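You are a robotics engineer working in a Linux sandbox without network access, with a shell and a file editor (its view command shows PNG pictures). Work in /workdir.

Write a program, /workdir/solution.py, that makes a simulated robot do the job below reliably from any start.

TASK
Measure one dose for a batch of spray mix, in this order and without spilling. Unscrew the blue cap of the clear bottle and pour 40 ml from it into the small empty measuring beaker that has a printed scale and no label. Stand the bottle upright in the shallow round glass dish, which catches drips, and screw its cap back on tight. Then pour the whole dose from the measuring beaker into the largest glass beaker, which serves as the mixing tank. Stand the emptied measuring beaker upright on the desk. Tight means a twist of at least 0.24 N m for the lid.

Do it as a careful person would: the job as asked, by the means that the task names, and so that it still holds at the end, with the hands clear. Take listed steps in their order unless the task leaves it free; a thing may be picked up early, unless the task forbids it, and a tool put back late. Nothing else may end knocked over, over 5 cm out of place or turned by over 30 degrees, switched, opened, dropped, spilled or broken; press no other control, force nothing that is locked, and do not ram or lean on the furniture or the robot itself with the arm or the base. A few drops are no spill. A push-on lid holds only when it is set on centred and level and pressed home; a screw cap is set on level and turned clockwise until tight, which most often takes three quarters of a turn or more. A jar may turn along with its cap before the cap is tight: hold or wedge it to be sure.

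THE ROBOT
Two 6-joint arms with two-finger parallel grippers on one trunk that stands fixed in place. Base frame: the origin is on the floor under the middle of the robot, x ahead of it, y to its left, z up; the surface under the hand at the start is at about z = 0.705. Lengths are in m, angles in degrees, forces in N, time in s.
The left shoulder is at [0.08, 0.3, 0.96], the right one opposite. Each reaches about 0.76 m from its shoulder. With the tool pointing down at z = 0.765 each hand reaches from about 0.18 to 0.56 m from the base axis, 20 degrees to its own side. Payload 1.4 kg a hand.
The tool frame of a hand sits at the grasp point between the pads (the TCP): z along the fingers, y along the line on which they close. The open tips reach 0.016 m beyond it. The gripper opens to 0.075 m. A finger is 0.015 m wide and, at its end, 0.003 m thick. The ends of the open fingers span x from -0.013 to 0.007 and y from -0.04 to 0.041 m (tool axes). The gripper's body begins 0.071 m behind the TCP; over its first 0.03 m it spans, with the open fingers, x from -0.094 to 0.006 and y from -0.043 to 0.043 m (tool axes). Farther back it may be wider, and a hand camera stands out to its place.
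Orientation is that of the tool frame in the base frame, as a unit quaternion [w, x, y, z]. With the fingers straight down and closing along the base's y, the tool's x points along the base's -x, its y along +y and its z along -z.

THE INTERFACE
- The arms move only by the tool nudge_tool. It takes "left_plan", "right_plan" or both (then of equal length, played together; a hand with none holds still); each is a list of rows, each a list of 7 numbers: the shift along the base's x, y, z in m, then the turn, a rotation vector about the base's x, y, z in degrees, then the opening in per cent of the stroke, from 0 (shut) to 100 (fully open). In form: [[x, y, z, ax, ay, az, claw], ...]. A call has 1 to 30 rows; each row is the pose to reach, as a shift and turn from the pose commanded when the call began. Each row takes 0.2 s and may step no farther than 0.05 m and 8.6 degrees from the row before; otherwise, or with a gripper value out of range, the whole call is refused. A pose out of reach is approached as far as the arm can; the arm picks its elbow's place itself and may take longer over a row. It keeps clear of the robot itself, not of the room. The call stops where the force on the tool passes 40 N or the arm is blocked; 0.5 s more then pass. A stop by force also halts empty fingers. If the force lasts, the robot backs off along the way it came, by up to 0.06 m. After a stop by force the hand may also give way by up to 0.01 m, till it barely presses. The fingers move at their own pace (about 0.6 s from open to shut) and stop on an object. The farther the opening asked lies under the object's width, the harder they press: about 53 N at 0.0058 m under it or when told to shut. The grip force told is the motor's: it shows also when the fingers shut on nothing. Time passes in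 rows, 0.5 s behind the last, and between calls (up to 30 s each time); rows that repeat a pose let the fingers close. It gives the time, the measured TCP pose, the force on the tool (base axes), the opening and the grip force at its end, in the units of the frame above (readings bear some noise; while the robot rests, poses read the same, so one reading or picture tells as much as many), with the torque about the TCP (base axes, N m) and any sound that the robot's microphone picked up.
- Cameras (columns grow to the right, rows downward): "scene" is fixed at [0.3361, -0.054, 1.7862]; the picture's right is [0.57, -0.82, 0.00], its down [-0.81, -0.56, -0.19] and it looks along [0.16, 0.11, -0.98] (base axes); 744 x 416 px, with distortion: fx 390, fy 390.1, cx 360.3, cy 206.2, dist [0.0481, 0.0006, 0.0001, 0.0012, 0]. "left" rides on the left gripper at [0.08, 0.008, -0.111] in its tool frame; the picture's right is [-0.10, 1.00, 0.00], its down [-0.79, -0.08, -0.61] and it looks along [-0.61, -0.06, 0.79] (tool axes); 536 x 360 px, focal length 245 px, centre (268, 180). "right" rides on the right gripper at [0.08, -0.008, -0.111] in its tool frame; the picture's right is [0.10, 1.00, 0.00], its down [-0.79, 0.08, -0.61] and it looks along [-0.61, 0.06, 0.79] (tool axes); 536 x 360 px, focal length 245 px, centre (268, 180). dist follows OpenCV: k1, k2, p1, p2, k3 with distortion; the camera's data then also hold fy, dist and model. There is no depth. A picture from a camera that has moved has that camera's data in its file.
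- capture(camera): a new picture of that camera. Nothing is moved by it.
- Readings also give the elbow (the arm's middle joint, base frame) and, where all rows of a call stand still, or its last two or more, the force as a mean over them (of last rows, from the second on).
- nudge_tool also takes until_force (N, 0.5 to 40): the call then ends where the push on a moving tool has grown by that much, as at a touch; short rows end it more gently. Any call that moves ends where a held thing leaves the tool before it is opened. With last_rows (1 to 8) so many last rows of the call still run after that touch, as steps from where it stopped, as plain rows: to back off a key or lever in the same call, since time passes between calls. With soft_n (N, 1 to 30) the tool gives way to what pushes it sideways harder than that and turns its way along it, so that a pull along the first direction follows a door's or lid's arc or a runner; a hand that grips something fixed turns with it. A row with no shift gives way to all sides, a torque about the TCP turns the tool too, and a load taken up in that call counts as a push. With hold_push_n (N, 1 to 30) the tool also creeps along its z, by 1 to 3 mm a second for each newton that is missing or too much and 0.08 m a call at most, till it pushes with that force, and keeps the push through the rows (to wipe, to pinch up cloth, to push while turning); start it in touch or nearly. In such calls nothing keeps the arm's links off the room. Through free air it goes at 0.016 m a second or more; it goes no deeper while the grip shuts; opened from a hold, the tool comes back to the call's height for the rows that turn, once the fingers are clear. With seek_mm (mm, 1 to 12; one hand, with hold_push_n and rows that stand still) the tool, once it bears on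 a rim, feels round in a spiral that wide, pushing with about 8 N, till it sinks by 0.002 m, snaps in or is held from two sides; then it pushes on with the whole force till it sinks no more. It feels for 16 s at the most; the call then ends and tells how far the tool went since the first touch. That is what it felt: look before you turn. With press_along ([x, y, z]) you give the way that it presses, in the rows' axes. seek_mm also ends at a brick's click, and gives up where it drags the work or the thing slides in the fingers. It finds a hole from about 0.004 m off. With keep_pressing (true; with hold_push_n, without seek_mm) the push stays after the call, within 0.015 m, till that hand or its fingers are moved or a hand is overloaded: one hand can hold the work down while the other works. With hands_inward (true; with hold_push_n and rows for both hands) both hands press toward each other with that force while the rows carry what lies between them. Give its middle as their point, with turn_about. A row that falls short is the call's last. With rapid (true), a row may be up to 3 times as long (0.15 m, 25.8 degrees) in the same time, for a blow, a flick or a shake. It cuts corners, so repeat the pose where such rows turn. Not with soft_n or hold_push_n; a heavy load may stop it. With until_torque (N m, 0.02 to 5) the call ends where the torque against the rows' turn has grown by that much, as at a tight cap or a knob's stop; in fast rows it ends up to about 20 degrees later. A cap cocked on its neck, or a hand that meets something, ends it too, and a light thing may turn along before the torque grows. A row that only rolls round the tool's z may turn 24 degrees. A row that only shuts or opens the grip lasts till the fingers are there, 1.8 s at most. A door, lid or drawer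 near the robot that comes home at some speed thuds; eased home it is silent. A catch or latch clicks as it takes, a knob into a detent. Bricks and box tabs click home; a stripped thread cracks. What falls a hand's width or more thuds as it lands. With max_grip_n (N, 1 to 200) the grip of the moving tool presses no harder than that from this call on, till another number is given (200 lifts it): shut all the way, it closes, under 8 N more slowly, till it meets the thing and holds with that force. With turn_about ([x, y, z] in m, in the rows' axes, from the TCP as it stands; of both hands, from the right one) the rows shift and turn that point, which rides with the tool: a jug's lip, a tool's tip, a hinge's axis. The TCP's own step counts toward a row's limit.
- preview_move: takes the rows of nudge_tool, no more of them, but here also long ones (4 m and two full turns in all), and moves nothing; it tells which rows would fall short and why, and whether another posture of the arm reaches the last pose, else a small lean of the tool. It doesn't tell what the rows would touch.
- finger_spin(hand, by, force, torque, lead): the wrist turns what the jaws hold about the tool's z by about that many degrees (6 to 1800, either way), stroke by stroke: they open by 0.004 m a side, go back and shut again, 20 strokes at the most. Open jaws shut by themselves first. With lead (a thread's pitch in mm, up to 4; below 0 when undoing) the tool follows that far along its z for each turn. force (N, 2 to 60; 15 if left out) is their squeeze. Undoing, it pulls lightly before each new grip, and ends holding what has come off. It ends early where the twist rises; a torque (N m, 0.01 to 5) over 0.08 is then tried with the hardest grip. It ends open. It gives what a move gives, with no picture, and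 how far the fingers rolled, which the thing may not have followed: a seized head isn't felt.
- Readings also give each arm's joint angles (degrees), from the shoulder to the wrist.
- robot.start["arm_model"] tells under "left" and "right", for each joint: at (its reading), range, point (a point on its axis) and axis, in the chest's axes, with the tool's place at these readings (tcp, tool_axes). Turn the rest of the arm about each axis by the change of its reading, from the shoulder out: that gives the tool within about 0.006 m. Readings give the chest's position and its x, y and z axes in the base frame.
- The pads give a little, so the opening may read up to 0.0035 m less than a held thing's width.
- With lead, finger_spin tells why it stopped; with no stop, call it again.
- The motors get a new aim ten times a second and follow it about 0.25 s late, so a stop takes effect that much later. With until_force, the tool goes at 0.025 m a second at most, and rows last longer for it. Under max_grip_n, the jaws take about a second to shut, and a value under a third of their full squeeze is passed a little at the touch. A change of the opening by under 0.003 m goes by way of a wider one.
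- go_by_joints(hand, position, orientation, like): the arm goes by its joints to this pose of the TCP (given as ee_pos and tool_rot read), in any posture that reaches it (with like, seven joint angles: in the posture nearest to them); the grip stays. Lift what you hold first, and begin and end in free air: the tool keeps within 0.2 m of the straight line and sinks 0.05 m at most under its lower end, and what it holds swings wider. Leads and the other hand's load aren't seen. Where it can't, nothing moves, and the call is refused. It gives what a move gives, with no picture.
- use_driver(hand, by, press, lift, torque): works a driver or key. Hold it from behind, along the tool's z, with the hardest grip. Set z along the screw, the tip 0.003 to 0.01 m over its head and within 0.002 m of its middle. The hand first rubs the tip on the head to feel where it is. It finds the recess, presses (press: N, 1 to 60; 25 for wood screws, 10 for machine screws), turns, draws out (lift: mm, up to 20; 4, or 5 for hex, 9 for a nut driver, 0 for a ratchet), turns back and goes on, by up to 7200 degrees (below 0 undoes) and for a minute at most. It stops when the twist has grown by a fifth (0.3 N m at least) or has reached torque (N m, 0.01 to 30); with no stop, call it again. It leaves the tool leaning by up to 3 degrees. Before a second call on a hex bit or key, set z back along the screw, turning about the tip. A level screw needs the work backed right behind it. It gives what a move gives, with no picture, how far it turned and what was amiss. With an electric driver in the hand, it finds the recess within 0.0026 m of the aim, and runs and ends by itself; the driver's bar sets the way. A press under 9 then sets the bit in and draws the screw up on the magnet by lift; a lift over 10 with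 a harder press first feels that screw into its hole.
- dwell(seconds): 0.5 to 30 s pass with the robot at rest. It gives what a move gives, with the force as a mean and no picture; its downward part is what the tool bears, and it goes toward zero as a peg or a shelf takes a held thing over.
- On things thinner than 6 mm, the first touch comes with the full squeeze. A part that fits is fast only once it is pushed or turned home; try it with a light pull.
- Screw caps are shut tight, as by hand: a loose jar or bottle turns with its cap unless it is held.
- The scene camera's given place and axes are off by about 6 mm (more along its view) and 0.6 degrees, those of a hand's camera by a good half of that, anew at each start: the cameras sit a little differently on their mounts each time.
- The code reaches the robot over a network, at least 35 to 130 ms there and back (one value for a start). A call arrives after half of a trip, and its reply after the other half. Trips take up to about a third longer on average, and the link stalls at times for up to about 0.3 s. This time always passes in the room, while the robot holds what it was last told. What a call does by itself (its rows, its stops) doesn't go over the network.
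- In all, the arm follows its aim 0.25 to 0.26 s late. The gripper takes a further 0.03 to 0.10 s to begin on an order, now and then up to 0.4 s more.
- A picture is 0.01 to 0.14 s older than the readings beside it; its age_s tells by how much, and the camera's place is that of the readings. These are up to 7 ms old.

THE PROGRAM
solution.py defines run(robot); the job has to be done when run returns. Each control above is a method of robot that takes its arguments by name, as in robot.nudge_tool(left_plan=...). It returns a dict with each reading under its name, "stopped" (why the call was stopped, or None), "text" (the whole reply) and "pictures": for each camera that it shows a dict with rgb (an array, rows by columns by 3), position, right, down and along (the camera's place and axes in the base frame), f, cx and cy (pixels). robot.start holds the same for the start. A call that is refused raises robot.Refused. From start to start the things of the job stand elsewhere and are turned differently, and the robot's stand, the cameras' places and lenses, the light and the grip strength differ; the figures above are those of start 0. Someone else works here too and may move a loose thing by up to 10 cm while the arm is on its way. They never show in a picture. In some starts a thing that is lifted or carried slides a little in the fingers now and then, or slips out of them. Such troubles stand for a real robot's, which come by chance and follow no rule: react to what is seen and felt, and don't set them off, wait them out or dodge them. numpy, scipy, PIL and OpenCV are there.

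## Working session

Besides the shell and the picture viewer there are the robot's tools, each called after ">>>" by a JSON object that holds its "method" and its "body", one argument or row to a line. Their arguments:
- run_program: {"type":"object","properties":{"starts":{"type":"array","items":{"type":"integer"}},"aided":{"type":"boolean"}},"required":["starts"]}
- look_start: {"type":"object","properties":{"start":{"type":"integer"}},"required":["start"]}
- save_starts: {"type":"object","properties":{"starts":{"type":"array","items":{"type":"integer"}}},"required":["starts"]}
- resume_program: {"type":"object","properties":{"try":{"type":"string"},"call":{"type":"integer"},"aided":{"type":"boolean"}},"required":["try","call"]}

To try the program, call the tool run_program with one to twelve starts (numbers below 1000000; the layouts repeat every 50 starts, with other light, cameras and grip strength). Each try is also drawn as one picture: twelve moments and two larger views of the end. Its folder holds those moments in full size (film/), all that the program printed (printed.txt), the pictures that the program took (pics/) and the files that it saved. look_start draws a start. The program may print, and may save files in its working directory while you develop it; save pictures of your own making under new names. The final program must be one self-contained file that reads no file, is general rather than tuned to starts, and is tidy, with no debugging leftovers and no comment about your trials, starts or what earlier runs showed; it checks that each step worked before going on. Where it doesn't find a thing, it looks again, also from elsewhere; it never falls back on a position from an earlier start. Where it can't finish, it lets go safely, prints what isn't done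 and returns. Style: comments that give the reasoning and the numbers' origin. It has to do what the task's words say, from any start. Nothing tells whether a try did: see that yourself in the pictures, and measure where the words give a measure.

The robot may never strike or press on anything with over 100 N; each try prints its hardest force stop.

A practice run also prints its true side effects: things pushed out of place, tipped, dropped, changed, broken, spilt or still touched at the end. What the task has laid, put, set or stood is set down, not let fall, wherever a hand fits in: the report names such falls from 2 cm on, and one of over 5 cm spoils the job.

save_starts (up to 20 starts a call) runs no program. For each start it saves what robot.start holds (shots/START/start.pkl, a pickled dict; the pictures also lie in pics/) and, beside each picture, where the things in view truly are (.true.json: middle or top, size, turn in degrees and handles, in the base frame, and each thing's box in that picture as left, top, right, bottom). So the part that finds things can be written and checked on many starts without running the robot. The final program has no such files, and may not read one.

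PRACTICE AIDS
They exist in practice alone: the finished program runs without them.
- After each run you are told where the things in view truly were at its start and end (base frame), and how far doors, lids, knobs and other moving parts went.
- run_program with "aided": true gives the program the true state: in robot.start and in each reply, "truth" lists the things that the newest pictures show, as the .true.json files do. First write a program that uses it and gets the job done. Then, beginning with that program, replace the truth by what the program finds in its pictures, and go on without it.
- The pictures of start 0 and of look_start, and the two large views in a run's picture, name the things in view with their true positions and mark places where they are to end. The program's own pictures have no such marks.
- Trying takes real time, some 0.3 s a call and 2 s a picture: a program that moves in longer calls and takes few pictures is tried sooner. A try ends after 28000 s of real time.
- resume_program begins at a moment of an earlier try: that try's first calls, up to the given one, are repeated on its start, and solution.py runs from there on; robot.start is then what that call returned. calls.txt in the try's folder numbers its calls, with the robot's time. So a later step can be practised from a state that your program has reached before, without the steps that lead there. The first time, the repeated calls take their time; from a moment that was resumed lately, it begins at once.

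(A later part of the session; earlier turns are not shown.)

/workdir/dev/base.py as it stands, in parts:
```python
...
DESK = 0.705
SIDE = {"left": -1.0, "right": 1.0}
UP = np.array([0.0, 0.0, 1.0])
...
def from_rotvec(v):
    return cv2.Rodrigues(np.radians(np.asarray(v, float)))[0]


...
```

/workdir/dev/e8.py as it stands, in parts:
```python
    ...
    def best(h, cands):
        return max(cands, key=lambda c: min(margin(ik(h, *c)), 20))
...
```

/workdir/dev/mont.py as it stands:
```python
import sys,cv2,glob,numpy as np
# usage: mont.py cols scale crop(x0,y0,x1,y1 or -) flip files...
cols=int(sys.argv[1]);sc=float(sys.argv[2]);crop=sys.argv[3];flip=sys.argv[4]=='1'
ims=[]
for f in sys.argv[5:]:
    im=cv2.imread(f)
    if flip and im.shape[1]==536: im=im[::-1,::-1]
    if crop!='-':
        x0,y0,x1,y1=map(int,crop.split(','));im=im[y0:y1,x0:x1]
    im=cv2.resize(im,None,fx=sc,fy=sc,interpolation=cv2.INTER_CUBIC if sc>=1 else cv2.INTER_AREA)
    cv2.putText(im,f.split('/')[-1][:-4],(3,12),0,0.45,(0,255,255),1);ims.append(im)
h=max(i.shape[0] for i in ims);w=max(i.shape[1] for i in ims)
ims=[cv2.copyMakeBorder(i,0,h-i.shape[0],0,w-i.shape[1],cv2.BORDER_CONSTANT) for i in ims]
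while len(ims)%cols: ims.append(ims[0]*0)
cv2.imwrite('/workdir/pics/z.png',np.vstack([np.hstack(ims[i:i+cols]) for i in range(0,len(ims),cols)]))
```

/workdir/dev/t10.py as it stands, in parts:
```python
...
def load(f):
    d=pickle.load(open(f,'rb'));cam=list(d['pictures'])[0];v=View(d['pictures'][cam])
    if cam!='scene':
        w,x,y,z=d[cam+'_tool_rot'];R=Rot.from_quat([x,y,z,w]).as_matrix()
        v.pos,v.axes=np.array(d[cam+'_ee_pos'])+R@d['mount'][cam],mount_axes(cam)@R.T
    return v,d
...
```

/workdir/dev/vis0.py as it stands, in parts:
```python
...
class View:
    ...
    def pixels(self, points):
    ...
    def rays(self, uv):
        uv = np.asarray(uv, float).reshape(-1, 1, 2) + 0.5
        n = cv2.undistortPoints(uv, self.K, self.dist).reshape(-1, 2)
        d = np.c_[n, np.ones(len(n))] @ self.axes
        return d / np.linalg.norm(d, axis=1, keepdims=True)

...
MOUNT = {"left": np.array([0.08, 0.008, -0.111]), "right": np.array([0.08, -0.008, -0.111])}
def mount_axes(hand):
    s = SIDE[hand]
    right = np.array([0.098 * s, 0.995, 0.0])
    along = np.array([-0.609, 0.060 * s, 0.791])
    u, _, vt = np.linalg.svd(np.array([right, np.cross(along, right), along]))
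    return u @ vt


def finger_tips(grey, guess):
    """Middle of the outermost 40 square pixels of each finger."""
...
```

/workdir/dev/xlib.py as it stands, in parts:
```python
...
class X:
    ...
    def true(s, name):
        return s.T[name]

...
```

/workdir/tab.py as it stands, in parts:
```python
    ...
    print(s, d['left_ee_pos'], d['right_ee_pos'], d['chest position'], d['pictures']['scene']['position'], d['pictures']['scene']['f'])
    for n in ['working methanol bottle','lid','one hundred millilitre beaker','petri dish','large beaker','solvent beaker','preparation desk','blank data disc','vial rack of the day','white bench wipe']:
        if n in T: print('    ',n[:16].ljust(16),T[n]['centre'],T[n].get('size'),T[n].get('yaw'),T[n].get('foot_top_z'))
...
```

View /workdir/runs/009_start58/film.png

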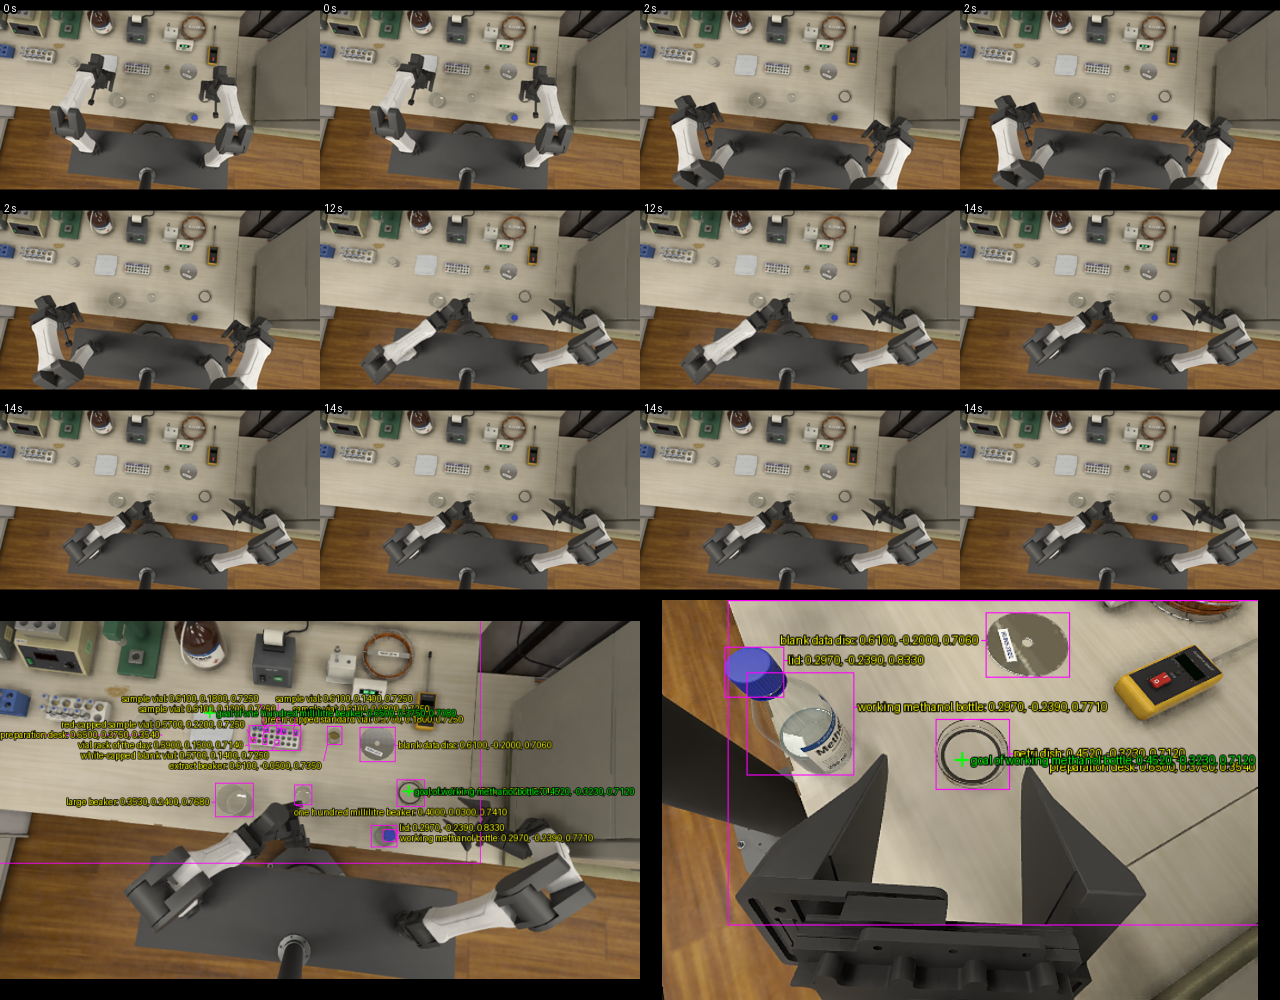

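```bash
cd /workdir/dev; cat > t13.py <<'E'
from t10 import *
ims=[]
for s in (58,69,65):
    v,d=load(glob.glob(f'../runs/009_start{s}/p002_scene*.pkl')[0]);k=d['T']['preparation desk']['centre']
    xs=np.arange(0.3,-0.6,-0.002);ys=np.arange(-0.55,-1.3,-0.002)
    X,Y=np.meshgrid(xs+k[0],ys+k[1],indexing='ij')
    px=v.pixels(np.stack([X,Y,X*0+0.705],-1)).astype(np.float32)
    im=cv2.remap(v.rgb,px[...,0],px[...,1],cv2.INTER_CUBIC).clip(0,255).astype(np.uint8)[...,::-1].copy()
    for y in (-0.8,-0.9,-1.0,-1.1):
        c=int((ys[0]-y)/0.002);cv2.line(im,(c,0),(c,20),(0,0,255));cv2.putText(im,str(y),(c-15,32),0,0.4,(0,0,255))
    for x in (-0.2,-0.3,-0.4,-0.5):
        c=int((xs[0]-x)/0.002);cv2.line(im,(0,c),(375,c),(0,0,255));cv2.putText(im,str(x),(2,c-2),0,0.4,(0,0,255))
    print(v.pos-[k[0],k[1],0])
    ims.append(im)
cv2.imwrite('../pics/z1.png',np.hstack(ims))
E
python3 t13.py; cd ../runs; python3 ../dev/mont.py 4 0.62 - 0 009_start{52,55,59,67}/p007_left_large.png 009_start{52,55,59,67}/p009_right_dish.png 009_start{52,55,59,67}/p011_left_small.png
```

```text
[-0.4077 -0.3909  1.8532]
[ 0.1272 -0.3086  2.1132]
[-0.5353 -0.5309  1.8113]
```

View /workdir/pics/z1.png

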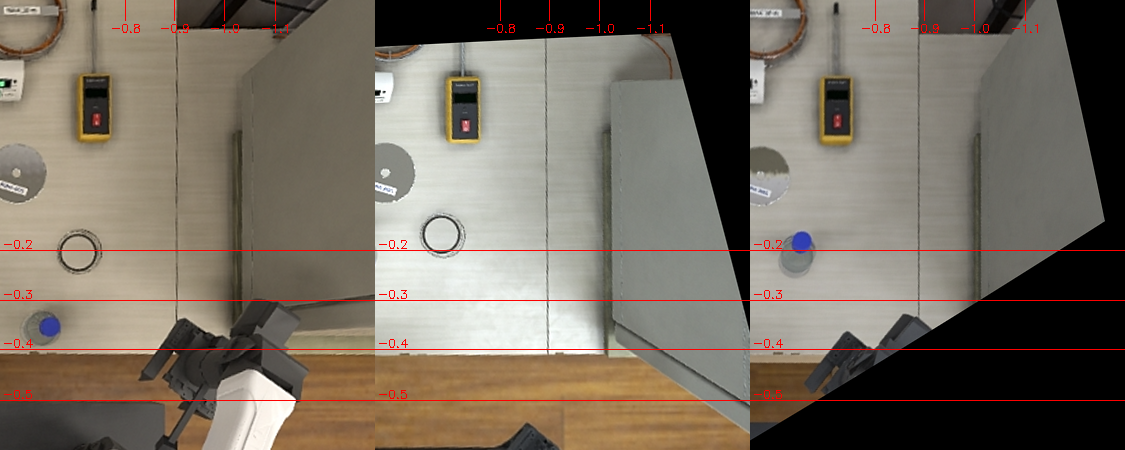

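View /workdir/pics/z.png

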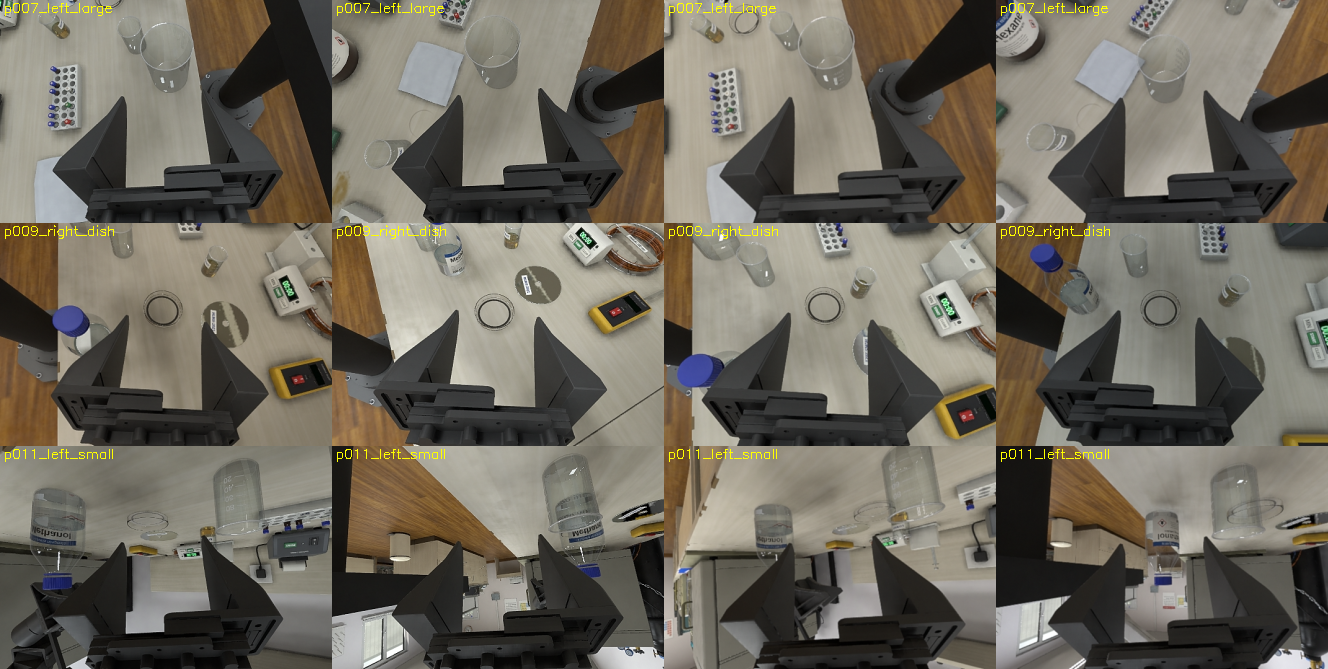

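```bash
cd /workdir/runs; python3 ../dev/t10.py 5 009_start*/p011_left_small.pkl
```

```text
(no output)
```

View /workdir/pics/z.png

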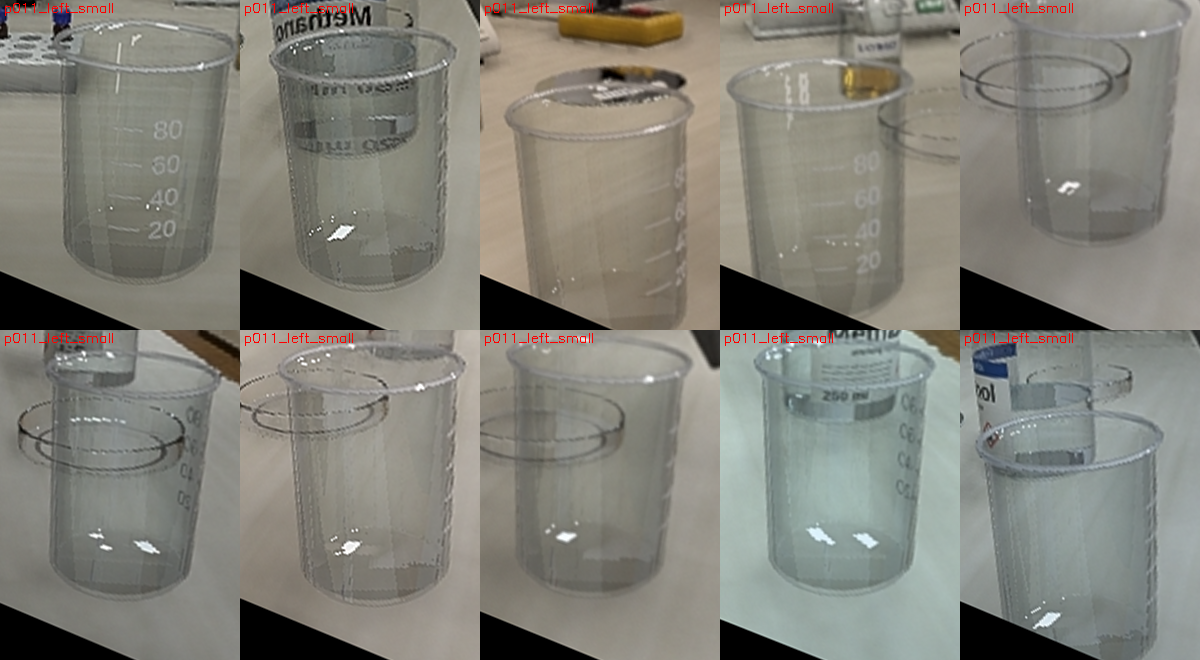

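```bash
cd /workdir; python3 - <<'E'
import pickle,json
d=pickle.load(open('runs/009_start52/p009_right_dish.pkl','rb'))
for t in d['truth'][:6]: print(t)
j=json.load(open('shots/0/pics/000_right.true.json'));print(j.keys());print(j['things'][:3])
E
ls runs/009_start52/pics | head
```

```text
{'name': 'working methanol bottle', 'centre': [0.377, -0.258, 0.771], 'size': [0.066, 0.066, 0.133], 'yaw': 0.0, 'tilt': 0, 'foot_top_z': [0.705, 0.838]}
{'name': 'one hundred millilitre beaker', 'centre': [0.45, -0.02, 0.741], 'size': [0.056, 0.053, 0.072], 'yaw': -90.0, 'tilt': 0, 'foot_top_z': [0.705, 0.777]}
{'name': 'petri dish', 'centre': [0.518, -0.196, 0.712], 'size': [0.088, 0.088, 0.014], 'yaw': -40.0, 'tilt': 0, 'foot_top_z': [0.705, 0.719]}
{'name': 'large beaker', 'centre': [0.373, 0.081, 0.768], 'size': [0.094, 0.09, 0.125], 'yaw': 91.0, 'tilt': 0, 'foot_top_z': [0.705, 0.83]}
{'name': 'preparation desk', 'centre': [0.7, 0.325, 0.354], 'size': [1.789, 0.8, 0.701], 'yaw': -90.0, 'tilt': 0, 'foot_top_z': [0.004, 0.705]}
{'name': 'lid', 'centre': [0.377, -0.258, 0.833], 'size': [0.034, 0.034, 0.016], 'yaw': 0.0, 'tilt': 0, 'foot_top_z': [0.825, 0.841]}
dict_keys(['time_s', 'things'])
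[{'name': 'working methanol bottle', 'centre': [0.432, -0.111, 0.771], 'size': [0.066, 0.066, 0.133], 'yaw': 156.0, 'tilt': 0, 'foot_top_z': [0.705, 0.838], 'box': [380, 98, 483, 184]}, {'name': 'one hundred millilitre beaker', 'centre': [0.45, -0.02, 0.741], 'size': [0.056, 0.053, 0.072], 'yaw': -90.0, 'tilt': 0, 'foot_top_z': [0.705, 0.777], 'box': [453, 122, 531, 185]}, {'name': 'petri dish', 'centre': [0.538, -0.164, 0.712], 'size': [0.088, 0.088, 0.014], 'yaw': 2.0, 'tilt': 0, 'foot_top_z': [0.705, 0.719], 'box': [315, 160, 376, 208]}]
000_left.json
000_left.png
000_right.json
000_right.png
000_scene.json
000_scene.png
002_scene.json
002_scene.png
003_left.json
003_left.png
```

```bash
cd /workdir/dev; cat > vis1.py <<'E'

from scipy.optimize import minimize

# Outlines of the glassware: circles as (radius, height, look) and the wall as (radius, from, to).
BRIGHT, DARK, STEP = 0, 1, 2
SHAPES = {
    "small": dict(circles=[(0.0258, 0.0712, BRIGHT)], wall=(0.0250, 0.006, 0.064), foot=0.0235),
    "large": dict(circles=[(0.0440, 0.1240, BRIGHT)], wall=(0.0425, 0.008, 0.115), foot=0.0400),
    "dish": dict(circles=[(0.0355, 0.0020, DARK), (0.0432, 0.0135, DARK)]),
}


def outline(view, shape, foot, axis=UP):
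    """Pixels, outward normals and looks of the lines that a round glass thing shows from this camera."""
    to_cam = view.pos - foot
    front = to_cam - (to_cam @ axis) * axis
    span = np.linalg.norm(front) + 1e-9
    front, side = front / span, np.cross(axis, front / span)
    points, tangents, outward, looks = [], [], [], []

    def add(angles, radius, heights, look, upright=False):
        out = np.cos(angles)[:, None] * front + np.sin(angles)[:, None] * side
        points.append(foot + radius * out + np.multiply.outer(heights + 0 * angles, axis))
        tangents.append(axis + 0 * out if upright else np.cross(axis, out))
        outward.append(out)
        looks.append(np.full(len(angles), look))
    for radius, height, look in shape["circles"]:
        add(np.linspace(0, 2 * np.pi, 56, endpoint=False), radius, height, look)
    if "wall" in shape and span > 1.5 * shape["wall"][0]:
        radius, low, high = shape["wall"]
        graze = np.arccos(radius / span)
        count = int(np.clip(40 * span / np.linalg.norm(to_cam), 2, 20))
        for sign in (-1, 1):
            add(np.full(count, sign * graze), radius, np.linspace(low, high, count), STEP, True)
        add(np.linspace(-1.1, 1.1, 22), shape["foot"], 0.0008, STEP)
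    points, tangents, outward = np.vstack(points), np.vstack(tangents), np.vstack(outward)
    px = view.pixels(points)
    along = view.pixels(points + 1e-4 * tangents) - px
    normal = np.c_[along[:, 1], -along[:, 0]] / (np.linalg.norm(along, axis=1, keepdims=True) + 1e-12)
    normal *= np.where(((view.pixels(points + 1e-4 * outward) - px) * normal).sum(1) < 0, -1, 1)[:, None]
    return px, normal, np.concatenate(looks)


class Lines:
    """How strongly a picture shows a thin line or a step at a place and in a direction, from -1 to 1."""

    def __init__(self, view):
        self.view = view
        red, blue = (cv2.GaussianBlur(np.log(view.rgb[..., k] + 12), (0, 0), 0.9) for k in (0, 2))
        d = lambda im, i, j: cv2.Sobel(im, cv2.CV_32F, i, j, ksize=1 if i + j == 2 and i != j else 3)
        self.field = np.stack([d(red, 1, 0) / 8, d(red, 0, 1) / 8, d(blue, 2, 0), d(blue, 1, 1) / 4, d(blue, 0, 2)], -1)
        self.maps = {}

    @staticmethod
    def response(f, nx, ny, look):
        gx, gy, xx, xy, yy = np.moveaxis(f, -1, 0)
        across, along = xx * nx * nx + 2 * xy * nx * ny + yy * ny * ny, xx * ny * ny - 2 * xy * nx * ny + yy * nx * nx
        line = np.where(look == BRIGHT, -across / 0.03, across / 0.06)
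        line = line / (1 + np.abs(line) + np.abs(along) / 0.015)
        step = (gx * nx + gy * ny) / 0.02
        step = step / (1 + np.abs(step) + np.abs(gx * ny - gy * nx) / 0.01)
        return np.where(look == STEP, step, line)

    def score(self, px, normal, looks):
        at = px.astype(np.float32)[None]
        f = np.concatenate([cv2.remap(part, at, None, cv2.INTER_CUBIC)[0].reshape(len(px), -1)
                            for part in (self.field[..., :2], self.field[..., 2:])], 1) if False else \
            np.stack([map_coordinates(self.field[..., k], [px[:, 1], px[:, 0]], order=1) for k in range(5)], -1)
        return self.response(f, normal[:, 0], normal[:, 1], looks)

    def best_shift(self, px, normal, looks, reach):
        """The shift of the whole outline, up to reach pixels, that fits best."""
        pad = 160
        h, w = self.field.shape[:2]
        total = np.zeros((2 * reach + 1,) * 2, np.float32)
        bins = np.round(np.arctan2(normal[:, 1], normal[:, 0]) / (np.pi / 8)).astype(int) % np.where(looks == STEP, 16, 8)
        for (u, v), k, look in zip(np.round(px).astype(int), bins, looks):
            if not (-60 < u < w + 60 and -60 < v < h + 60):
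                continue
            if (k, look) not in self.maps:
                m = self.response(self.field, np.cos(k * np.pi / 8), np.sin(k * np.pi / 8), look)
                self.maps[k, look] = np.pad(m.astype(np.float32), pad)
            total += self.maps[k, look][pad + v - reach:pad + v + reach + 1, pad + u - reach:pad + u + reach + 1]
        v, u = np.unravel_index(total.argmax(), total.shape)
        return total[v, u] / len(px), np.array([u - reach, v - reach])

    def search(self, shape, places, reach):
        """For each guessed place: the score and the foot point that the best shift stands for."""
        view, found = self.view, []
        for foot in places:
            score, shift = self.best_shift(*outline(view, shape, foot), reach)
            middle = foot + UP * shape["circles"][0][1]
            ray = view.rays(view.pixels(middle) + shift)[0]
            found.append((score, foot + view.pos + ray * np.linalg.norm(middle - view.pos) - middle))
        return sorted(found, key=lambda f: -f[0])

    def refine(self, shape, foot, lean=True):
        """Foot point and axis of the best fit, with its score."""
        view = self.view
        top = UP * shape["circles"][0][1]
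        sight = foot + top - view.pos
        size = np.linalg.norm(sight)
        a = np.cross(sight, [0.3, 0.2, 0.93])
        a /= np.linalg.norm(a)
        basis = np.array([a, np.cross(sight / size, a), sight / size * size / 0.05]) * size / view.f

        def pose(v):
            axis = from_rotvec([v[3], v[4], 0]) @ UP if lean else UP
            return foot + top + v[:3] @ basis - top[2] * axis, axis

        def cost(v):
            return -self.score(*outline(view, shape, *pose(v))).mean() + 0.0003 * (v[3:] ** 2).sum()
        v = np.zeros(5 if lean else 3)
        for step in (1.5, 0.6):
            simplex = np.vstack([v, v + step * np.diag([1, 1, 1, 2, 2][:len(v)])])
            v = minimize(cost, v, method="Nelder-Mead", options=dict(initial_simplex=simplex, xatol=0.03, fatol=1e-4)).x
        return (*pose(v), float(self.score(*outline(view, shape, *pose(v))).mean()))
E
cat > t14.py <<'E'
from t10 import *
import time
exec(open('/workdir/dev/vis1.py').read())
np.set_printoptions(precision=1,suppress=True,linewidth=200)
N=dict(small="one hundred millilitre beaker", dish="petri dish", large="large beaker")
TG={'right': np.array([[202, 147], [334, 157]]), 'left': np.array([[202, 157], [334, 147]])}
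def calib(h,rgb):
    t=finger_tips(np.asarray(rgb).astype(np.float32).max(2),TG[h])
    if t is None: return None,9
    r=np.c_[(t+0.5-[268,180])/244.7,[1,1]]@mount_axes(h);r=r/np.hypot(r[:,0],r[:,2])[:,None]
    P=r*0.078/(r[1,1]-r[0,1]);return np.array([0.0052,0,0.0118])-P.mean(0),np.linalg.norm((P[1]-P[0])[[0,2]])
def draw(v,shape,foot,axis,size=200):
    px,n,l=outline(v,shape,foot,axis);c=px.mean(0);k=size/(np.ptp(px,axis=0).max()*1.3)
    M=np.array([[k,0,size/2-k*c[0]],[0,k,size/2-k*c[1]]])
    im=cv2.warpAffine(v.rgb,M,(size,size),flags=cv2.INTER_CUBIC).clip(0,255).astype(np.uint8)[...,::-1].copy()
    for p in px[::2]: cv2.circle(im,tuple(np.round((p*k+M[:,2])*16).astype(int)),8,(0,0,255),-1,cv2.LINE_AA,4)
    return im
if __name__=='__main__':
  ims={k:[] for k in N}
  for dd in sorted(glob.glob('../runs/009_start*')):
    st=pickle.load(open(dd+'/start.pkl','rb'));mount={}
    for h in SIDE:
        c=[calib(h,st['pictures'][h]['rgb'])]+[calib(h,pickle.load(open(f,'rb'))['pictures'][h]['rgb']) for f in sorted(glob.glob(dd+f'/p*_{h}_*.pkl'))]
        good=[m for m,b in c if b<0.0009];mount[h]=np.median(good,0) if good else MOUNT[h]
        print(dd[-2:],h[0],'mount',(mount[h]-MOUNT[h])*1000,'n',len(good),'/',len(c),'spread',np.ptp(good,axis=0)*1000 if good else 0)
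    pickle.dump(mount,open(dd+'/mount.pk','wb'))
    for k in N:
        f=glob.glob(dd+f'/p*_{k}.pkl')[0];v,d=load(f);h=list(d['pictures'])[0]
        v.pos=v.pos+(mount[h]-MOUNT[h])@(mount_axes(h).T@v.axes)
        T=np.r_[d['T'][N[k]]['centre'][:2],DESK];t0=time.time();L=Lines(v)
        pl=[T+[a,b,0] for a in np.arange(-.04,.041,.02) for b in np.arange(-.04,.041,.02)]
        r=L.search(SHAPES[k],pl,22);foot,ax,sc=L.refine(SHAPES[k],r[0][1])
        other=[s for s,p in r if np.linalg.norm(v.pixels(p)-v.pixels(r[0][1]))>12]
        print('   ',k,'%.2f %.2f other %.2f'%(r[0][0],sc,other[0] if other else 0),'err',(foot-T)*1000,'range err %.1f'%(1000*(np.linalg.norm(foot-v.pos)-np.linalg.norm(T-v.pos))),'ax',np.degrees(ax[:2]),'%.1fs'%(time.time()-t0))
        ims[k].append(draw(v,SHAPES[k],foot,ax,150))
  cv2.imwrite('../pics/z.png',np.vstack([np.hstack(i) for i in ims.values()]))
E
python3 t14.py
```

```text
52 l mount [-0.3  2.9 -0.2] n 3 / 4 spread [0.1 0.1 0.3]
52 r mount [0. 0. 0.] n 0 / 4 spread 0
    small 0.35 0.47 other 0.16 err [-5.5 -3.4  8.3] range err -9.1 ax [ 2.4 -1.4] 0.2s
    dish 0.48 0.52 other 0.07 err [ 0.1 -1.8 -0.2] range err -0.6 ax [2.2 0.2] 0.1s
    large 0.32 0.64 other 0.14 err [-4.7  8.4 11.6] range err -14.0 ax [-0.6 -0.8] 0.1s
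55 l mount [-0.9 -1.5 -0.6] n 2 / 4 spread [0. 0. 0.]
55 r mount [-2.2  0.8 -0.9] n 3 / 4 spread [0. 0. 0.]
    small 0.35 0.47 other 0.24 err [-6.2  3.5  7.1] range err -8.0 ax [ 1.8 -2.6] 0.2s
    dish 0.48 0.59 other 0.08 err [ -5.6  -6.2 -11.2] range err 5.9 ax [-0.5  2.7] 0.2s
    large 0.28 0.29 other 0.21 err [ 2.9  1.6 -3.2] range err 2.9 ax [-0.5  3. ] 0.2s
58 l mount [-1.1  3.6 -0.4] n 3 / 4 spread [0.2 0.  0.1]
58 r mount [-1.8  2.2 -2.4] n 3 / 4 spread [0.  0.1 0.1]
    small 0.22 0.25 other 0.21 err [ 30.5 -40.4  -0.9] range err 43.9 ax [0.7 0. ] 0.2s
    dish 0.43 0.49 other 0.05 err [11.8 -6.9 10.8] range err -8.4 ax [-0.3 -0.5] 0.1s
    large 0.24 0.60 other 0.17 err [-8.4 -3.1 16.7] range err -16.2 ax [4.1 3.1] 0.2s
59 l mount [-1.9 -2.2  4.3] n 2 / 4 spread [0. 0. 0.]
59 r mount [-1.6  0.   3.1] n 4 / 4 spread [0.1 0.1 0.4]
    small 0.33 0.47 other 0.18 err [-2.3  1.1 -6.7] range err 1.8 ax [1.8 0.8] 0.1s
    dish 0.46 0.53 other 0.07 err [-0.9  5.  -1.4] range err 3.4 ax [ 0.2 -0.7] 0.1s
    large 0.31 0.39 other 0.16 err [-3.7 -1.7  0.3] range err 0.5 ax [ 3.5 -0.5] 0.1s
62 l mount [-2.6  2.1  0.5] n 2 / 4 spread [0.  0.  0.1]
62 r mount [ 3.8 -1.  -3.3] n 4 / 4 spread [4.4 2.6 6.8]
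    small 0.31 0.44 other 0.20 err [ -0.6 -16.5  14.1] range err 6.2 ax [-0.6  1.7] 0.2s
    dish 0.49 0.51 other 0.05 err [-2.3 -2.3 -6.9] range err 4.7 ax [1.8 2.7] 0.1s
    large 0.25 0.53 other 0.12 err [ 6.8 19.4 24.8] range err -27.8 ax [-3.6 -0.6] 0.2s
64 l mount [ 2.3  0.3 -0.4] n 2 / 4 spread [0.  0.  0.1]
64 r mount [-2.5  1.  -0.1] n 3 / 4 spread [0.1 0.  0.1]
    small 0.32 0.35 other 0.16 err [-1.1 -4.6  7.5] range err 0.1 ax [-1.3  3.8] 0.2s
    dish 0.45 0.50 other 0.07 err [ 2.  -1.  -0.3] range err 0.0 ax [0.8 0.6] 0.1s
    large 0.38 0.63 other 0.11 err [-15.   22.   -1.9] range err -8.1 ax [-1.  -4.4] 0.1s
65 l mount [3.1 0.8 0.9] n 3 / 4 spread [0.1 0.  0.1]
65 r mount [-4.4  1.5  6.2] n 1 / 4 spread [0. 0. 0.]
    small 0.37 0.41 other 0.21 err [-3.8  0.   6.7] range err -4.3 ax [-0.7  0.8] 0.2s
    dish 0.44 0.50 other 0.06 err [-3.3  9.4 -3.9] range err 7.2 ax [3.5 1.6] 0.1s
    large 0.28 0.62 other 0.15 err [-4.1 11.2 14. ] range err -17.6 ax [ 0.9 -0.4] 0.2s
67 l mount [-1.9 -1.3  5.3] n 4 / 4 spread [0.2 0.2 0.6]
67 r mount [-0.4  3.1 -2.1] n 3 / 4 spread [0.3 0.  0.1]
    small 0.30 0.37 other 0.18 err [-0.5 -2.9 10.3] range err -3.1 ax [ 0.4 -1.7] 0.1s
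    dish 0.43 0.50 other 0.06 err [ 6.7 -3.   5.9] range err -6.2 ax [-2.   2.1] 0.2s
    large 0.47 0.60 other 0.13 err [-13.6  23.5   2.9] range err -13.0 ax [ 0. -4.] 0.1s
68 l mount [ 2.8 -0.5 -2.5] n 2 / 4 spread [0. 0. 0.]
68 r mount [-1.4  2.8  4.8] n 3 / 4 spread [0.1 0.1 0.2]
    small 0.36 0.46 other 0.17 err [ 0.8 -2.5  6.3] range err -1.4 ax [-1.6 -0.8] 0.2s
    dish 0.51 0.56 other 0.07 err [ -7.8 -15.5  -6.8] range err -1.3 ax [0.1 1. ] 0.1s
    large 0.30 0.64 other 0.16 err [-5.2 14.3 12. ] range err -17.1 ax [-0.  -1.2] 0.2s
69 l mount [-3.5  0.5  0.4] n 3 / 4 spread [0.  0.  0.1]
69 r mount [ 1.8  1.2 -9.2] n 3 / 4 spread [0. 0. 0.]
    small 0.19 0.42 other 0.18 err [-5.6 14.7 -5.3] range err -9.6 ax [3.1 0.1] 0.2s
    dish 0.49 0.55 other 0.06 err [-0.8  9.7 -3.4] range err 6.5 ax [2.1 0.2] 0.1s
    large 0.32 0.35 other 0.18 err [-12.2  -5.8   4.7] range err -4.7 ax [2.2 4.1] 0.2s
```

View /workdir/pics/z.png

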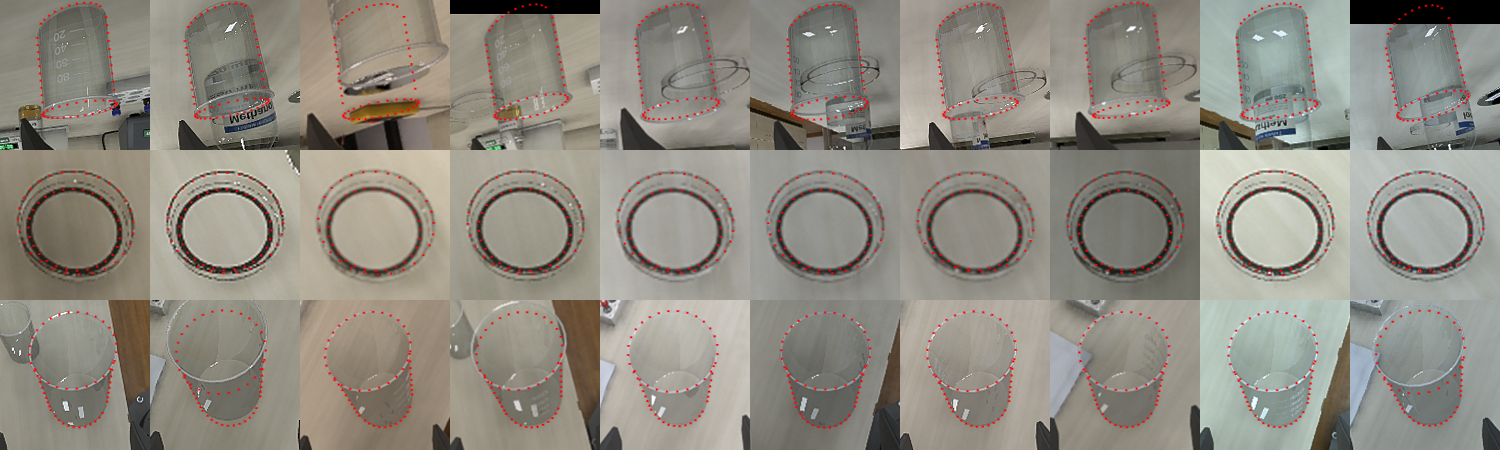

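```bash
cd /workdir/dev; cat > t15.py <<'E'
from t14 import *
np.set_printoptions(precision=4,suppress=True,linewidth=200)
def getv(f):
    v,d=load(f);h=list(d['pictures'])[0]
    if h!='scene':
        mount=pickle.load(open(f.rsplit('/',1)[0]+'/mount.pk','rb'))
        v.pos=v.pos+(mount[h]-MOUNT[h])@(mount_axes(h).T@v.axes)
    return v,d
if __name__=='__main__':
  for k,x0 in (('large',[0.0465,0.045,0.042]),('small',[0.0263,0.0252,0.0235])):
    out=[]
    for dd in sorted(glob.glob('../runs/009_start*')):
        v,d=getv(glob.glob(dd+f'/p*_{k}.pkl')[0]);L=Lines(v);T=np.r_[d['T'][N[k]]['centre'][:2],DESK]
        S=SHAPES[k];mk=lambda x:dict(circles=[(x[0],S['circles'][0][1],0)],wall=(x[1],*S['wall'][1:]),foot=x[2])
        pl=[T+[a,b,c] for a in np.arange(-.03,.031,.015) for b in np.arange(-.03,.031,.015) for c in (-.012,0,.012)]
        r=L.search(mk(x0),pl,22);foot,ax,sc=L.refine(mk(x0),r[0][1])
        def cost(z): return -L.score(*outline(v,mk(x0+z[5:]*1e-3),foot+z[:3]*1e-3,from_rotvec([z[3],z[4],0])@ax)).mean()
        z=np.zeros(8)
        for i in range(3): z=minimize(cost,z,method='Nelder-Mead',options=dict(initial_simplex=np.vstack([z,z+0.7*np.eye(8)]))).x
        print(k,dd[-2:],'%.2f %.2f'%(sc,-cost(z)),x0+z[5:]*1e-3,'range err %.1f'%(1000*(np.linalg.norm(foot+z[:3]*1e-3-v.pos)-np.linalg.norm(T-v.pos))))
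  ims=[]
  for s in (52,62,65,69,55):
    for f in ['start']+sorted(glob.glob(f'../runs/009_start{s}/p*_right_*.pkl'))[:1]:
        rgb=pickle.load(open(f'../runs/009_start{s}/start.pkl' if f=='start' else f,'rb'))['pictures']['right']['rgb']
        im=cv2.resize(rgb[115:195,170:370,::-1],None,fx=3,fy=3,interpolation=cv2.INTER_CUBIC)
        t=finger_tips(rgb.astype(np.float32).max(2),TG['right'])
        if t is not None:
            for p in t: cv2.circle(im,tuple(((p-[170,115]+0.5)*3).astype(int)),2,(0,0,255),-1)
        cv2.putText(im,'%d %.1f'%(s,1000*calib('right',rgb)[1]),(3,14),0,0.5,(0,0,255));ims.append(im)
  cv2.imwrite('../pics/z.png',cv2.resize(np.vstack([np.hstack(ims[i:i+2]) for i in range(0,10,2)]),None,fx=.7,fy=.7,interpolation=cv2.INTER_AREA))
E
python3 t15.py
```

```text
large 52 0.63 0.65 [0.0456 0.0441 0.0435] range err -3.4
large 55 0.62 0.64 [0.047  0.0452 0.0444] range err -7.6
large 58 0.59 0.60 [0.0458 0.0446 0.0436] range err -4.1
large 59 0.61 0.64 [0.046  0.0445 0.0458] range err -7.3
large 62 0.53 0.54 [0.0463 0.0447 0.0439] range err -14.3
large 64 0.63 0.64 [0.0463 0.0444 0.0438] range err 4.7
large 65 0.61 0.62 [0.0457 0.0444 0.0438] range err -6.3
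large 67 0.58 0.60 [0.0456 0.0438 0.0436] range err -3.4
large 68 0.64 0.65 [0.046  0.0446 0.044 ] range err -4.3
large 69 0.59 0.60 [0.0464 0.0445 0.0431] range err 1.9
small 52 0.56 0.57 [0.0265 0.0254 0.0233] range err -5.0
small 55 0.43 0.43 [0.0263 0.0252 0.0235] range err -5.0
small 58 0.36 0.40 [0.0268 0.0248 0.0251] range err -13.4
small 59 0.40 0.40 [0.0264 0.025  0.0234] range err -4.8
small 62 0.44 0.46 [0.0254 0.0258 0.0236] range err 7.1
small 64 0.43 0.44 [0.0267 0.0255 0.0233] range err 7.5
small 65 0.47 0.54 [0.0261 0.026  0.0229] range err -2.4
small 67 0.41 0.47 [0.0255 0.0269 0.0238] range err 8.1
small 68 0.45 0.48 [0.0271 0.0245 0.0209] range err -14.0
small 69 0.35 0.35 [0.0266 0.0252 0.0228] range err -12.5
```

View /workdir/pics/z.png

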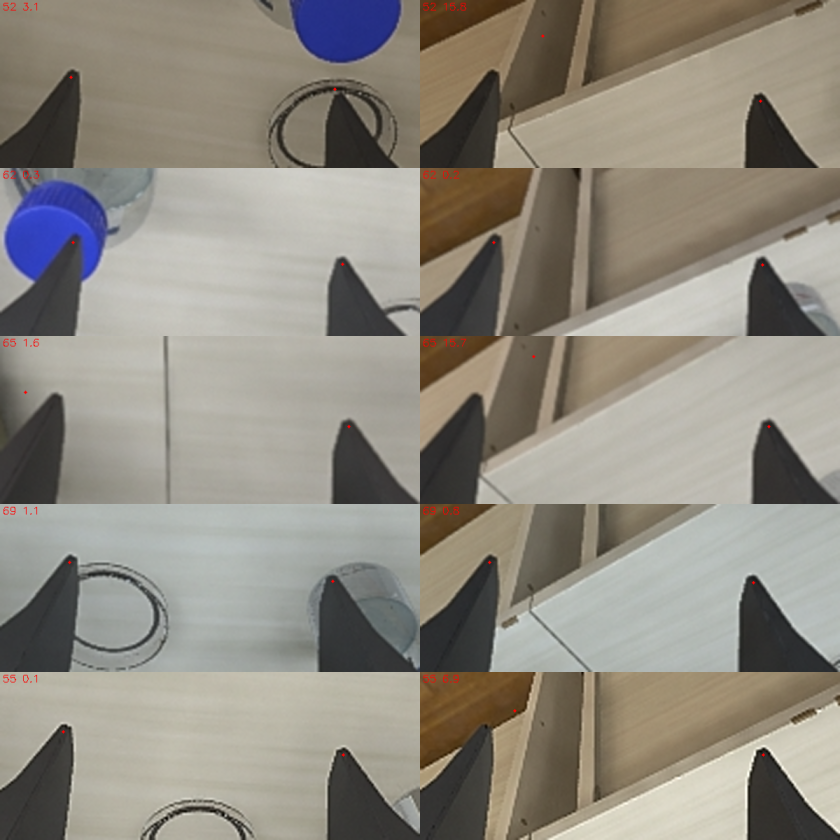

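```bash
cd /workdir/dev; cat > t16.py <<'E'
from t15 import *
np.set_printoptions(precision=1,suppress=True,linewidth=200)
# outline of the finger tips relative to the old tip measure, from clean pictures
for s,tag,h in ((55,'start','right'),(64,'start','right'),(59,'start','right'),(55,'start','left'),(59,'start','left')):
    rgb=pickle.load(open(f'../runs/009_start{s}/start.pkl','rb'))['pictures'][h]['rgb'].astype(np.float32).max(2)
    if h=='left': rgb=rgb[:,::-1].copy()
    t=finger_tips(rgb,TG['right'])
    for p in t:
        row=[]
        for dv in (0,3,8,14,20,26):
            xs=np.arange(-34,30,0.05);g=map_coordinates(rgb,[xs*0+p[1]+dv,p[0]+xs],order=1)
            m=g<(np.percentile(g,3)+np.percentile(g,85))/2
            c=np.argmin(g+np.abs(xs)*3);a=c
            while a>0 and m[a]:a-=1
            b=c
            while b<len(xs)-1 and m[b]:b+=1
            row.append((round(xs[a],1),round(xs[b],1)))
        ys=np.arange(-10,0,0.05);g=map_coordinates(rgb,[p[1]+ys,ys*0+p[0]],order=1)
        print(s,h,p,'top %.1f'%ys[np.argmax(g<(g[0]+g[-1])/2)],' '.join('%s,%s'%r for r in row))
ims=[]
for s in (52,55,58,59,62,64,65,67,68,69):
    v,d=getv(glob.glob(f'../runs/009_start{s}/p*_cap.pkl')[0]);c=v.pixels(np.array(d['T']['working methanol bottle']['centre']))
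    M=np.array([[2,0,130-2*c[0]],[0,2,140-2*c[1]]]);ims.append(cv2.warpAffine(v.rgb,M,(260,260),flags=cv2.INTER_CUBIC).clip(0,255).astype(np.uint8)[...,::-1])
cv2.imwrite('../pics/z.png',np.vstack([np.hstack(ims[:5]),np.hstack(ims[5:])]))
E
python3 t16.py
```

```text
55 right [199.7 142.9] top -3.3 -3.8,3.9 -6.3,4.5 -10.5,4.7 -15.8,4.8 -20.9,4.2 -27.7,3.6
55 right [333.1 154.1] top -3.5 -3.7,3.9 -4.7,6.2 -6.5,9.8 -7.4,14.4 -7.6,18.6 -7.7,23.5
64 right [199.2 142.4] top -3.3 -3.9,4.0 -6.6,4.1 -10.9,4.4 -16.2,4.8 -21.5,3.9 -28.8,3.2
64 right [333.2 155. ] top -3.4 -3.7,4.0 -4.7,6.0 -6.4,9.7 -7.6,14.1 -7.6,18.4 -7.7,23.4
59 right [199.7 147.3] top -3.4 -3.8,3.9 -6.3,4.1 -10.4,4.5 -15.5,4.6 -20.7,4.1 -26.7,3.4
59 right [335.7 158.7] top -3.2 -4.0,3.9 -4.9,6.1 -6.5,9.6 -7.5,14.1 -7.8,18.6 -7.8,23.1
55 left [198.6 144.9] top -3.3 -4.0,3.9 -6.2,3.9 -10.3,4.7 -15.4,4.9 -20.4,3.9 -27.1,3.2
55 left [331.5 156.1] top -3.5 -4.0,3.8 -5.0,6.0 -6.2,9.5 -7.2,13.8 -7.4,18.0 -7.8,22.5
59 left [195.2 147.6] top -3.4 -3.9,4.0 -6.4,4.1 -10.7,4.7 -16.0,4.9 -21.1,4.1 -27.5,3.5
59 left [332.4 159.3] top -3.4 -3.8,3.8 -4.7,6.0 -6.3,9.5 -7.4,13.7 -7.6,17.8 -7.5,22.1
```

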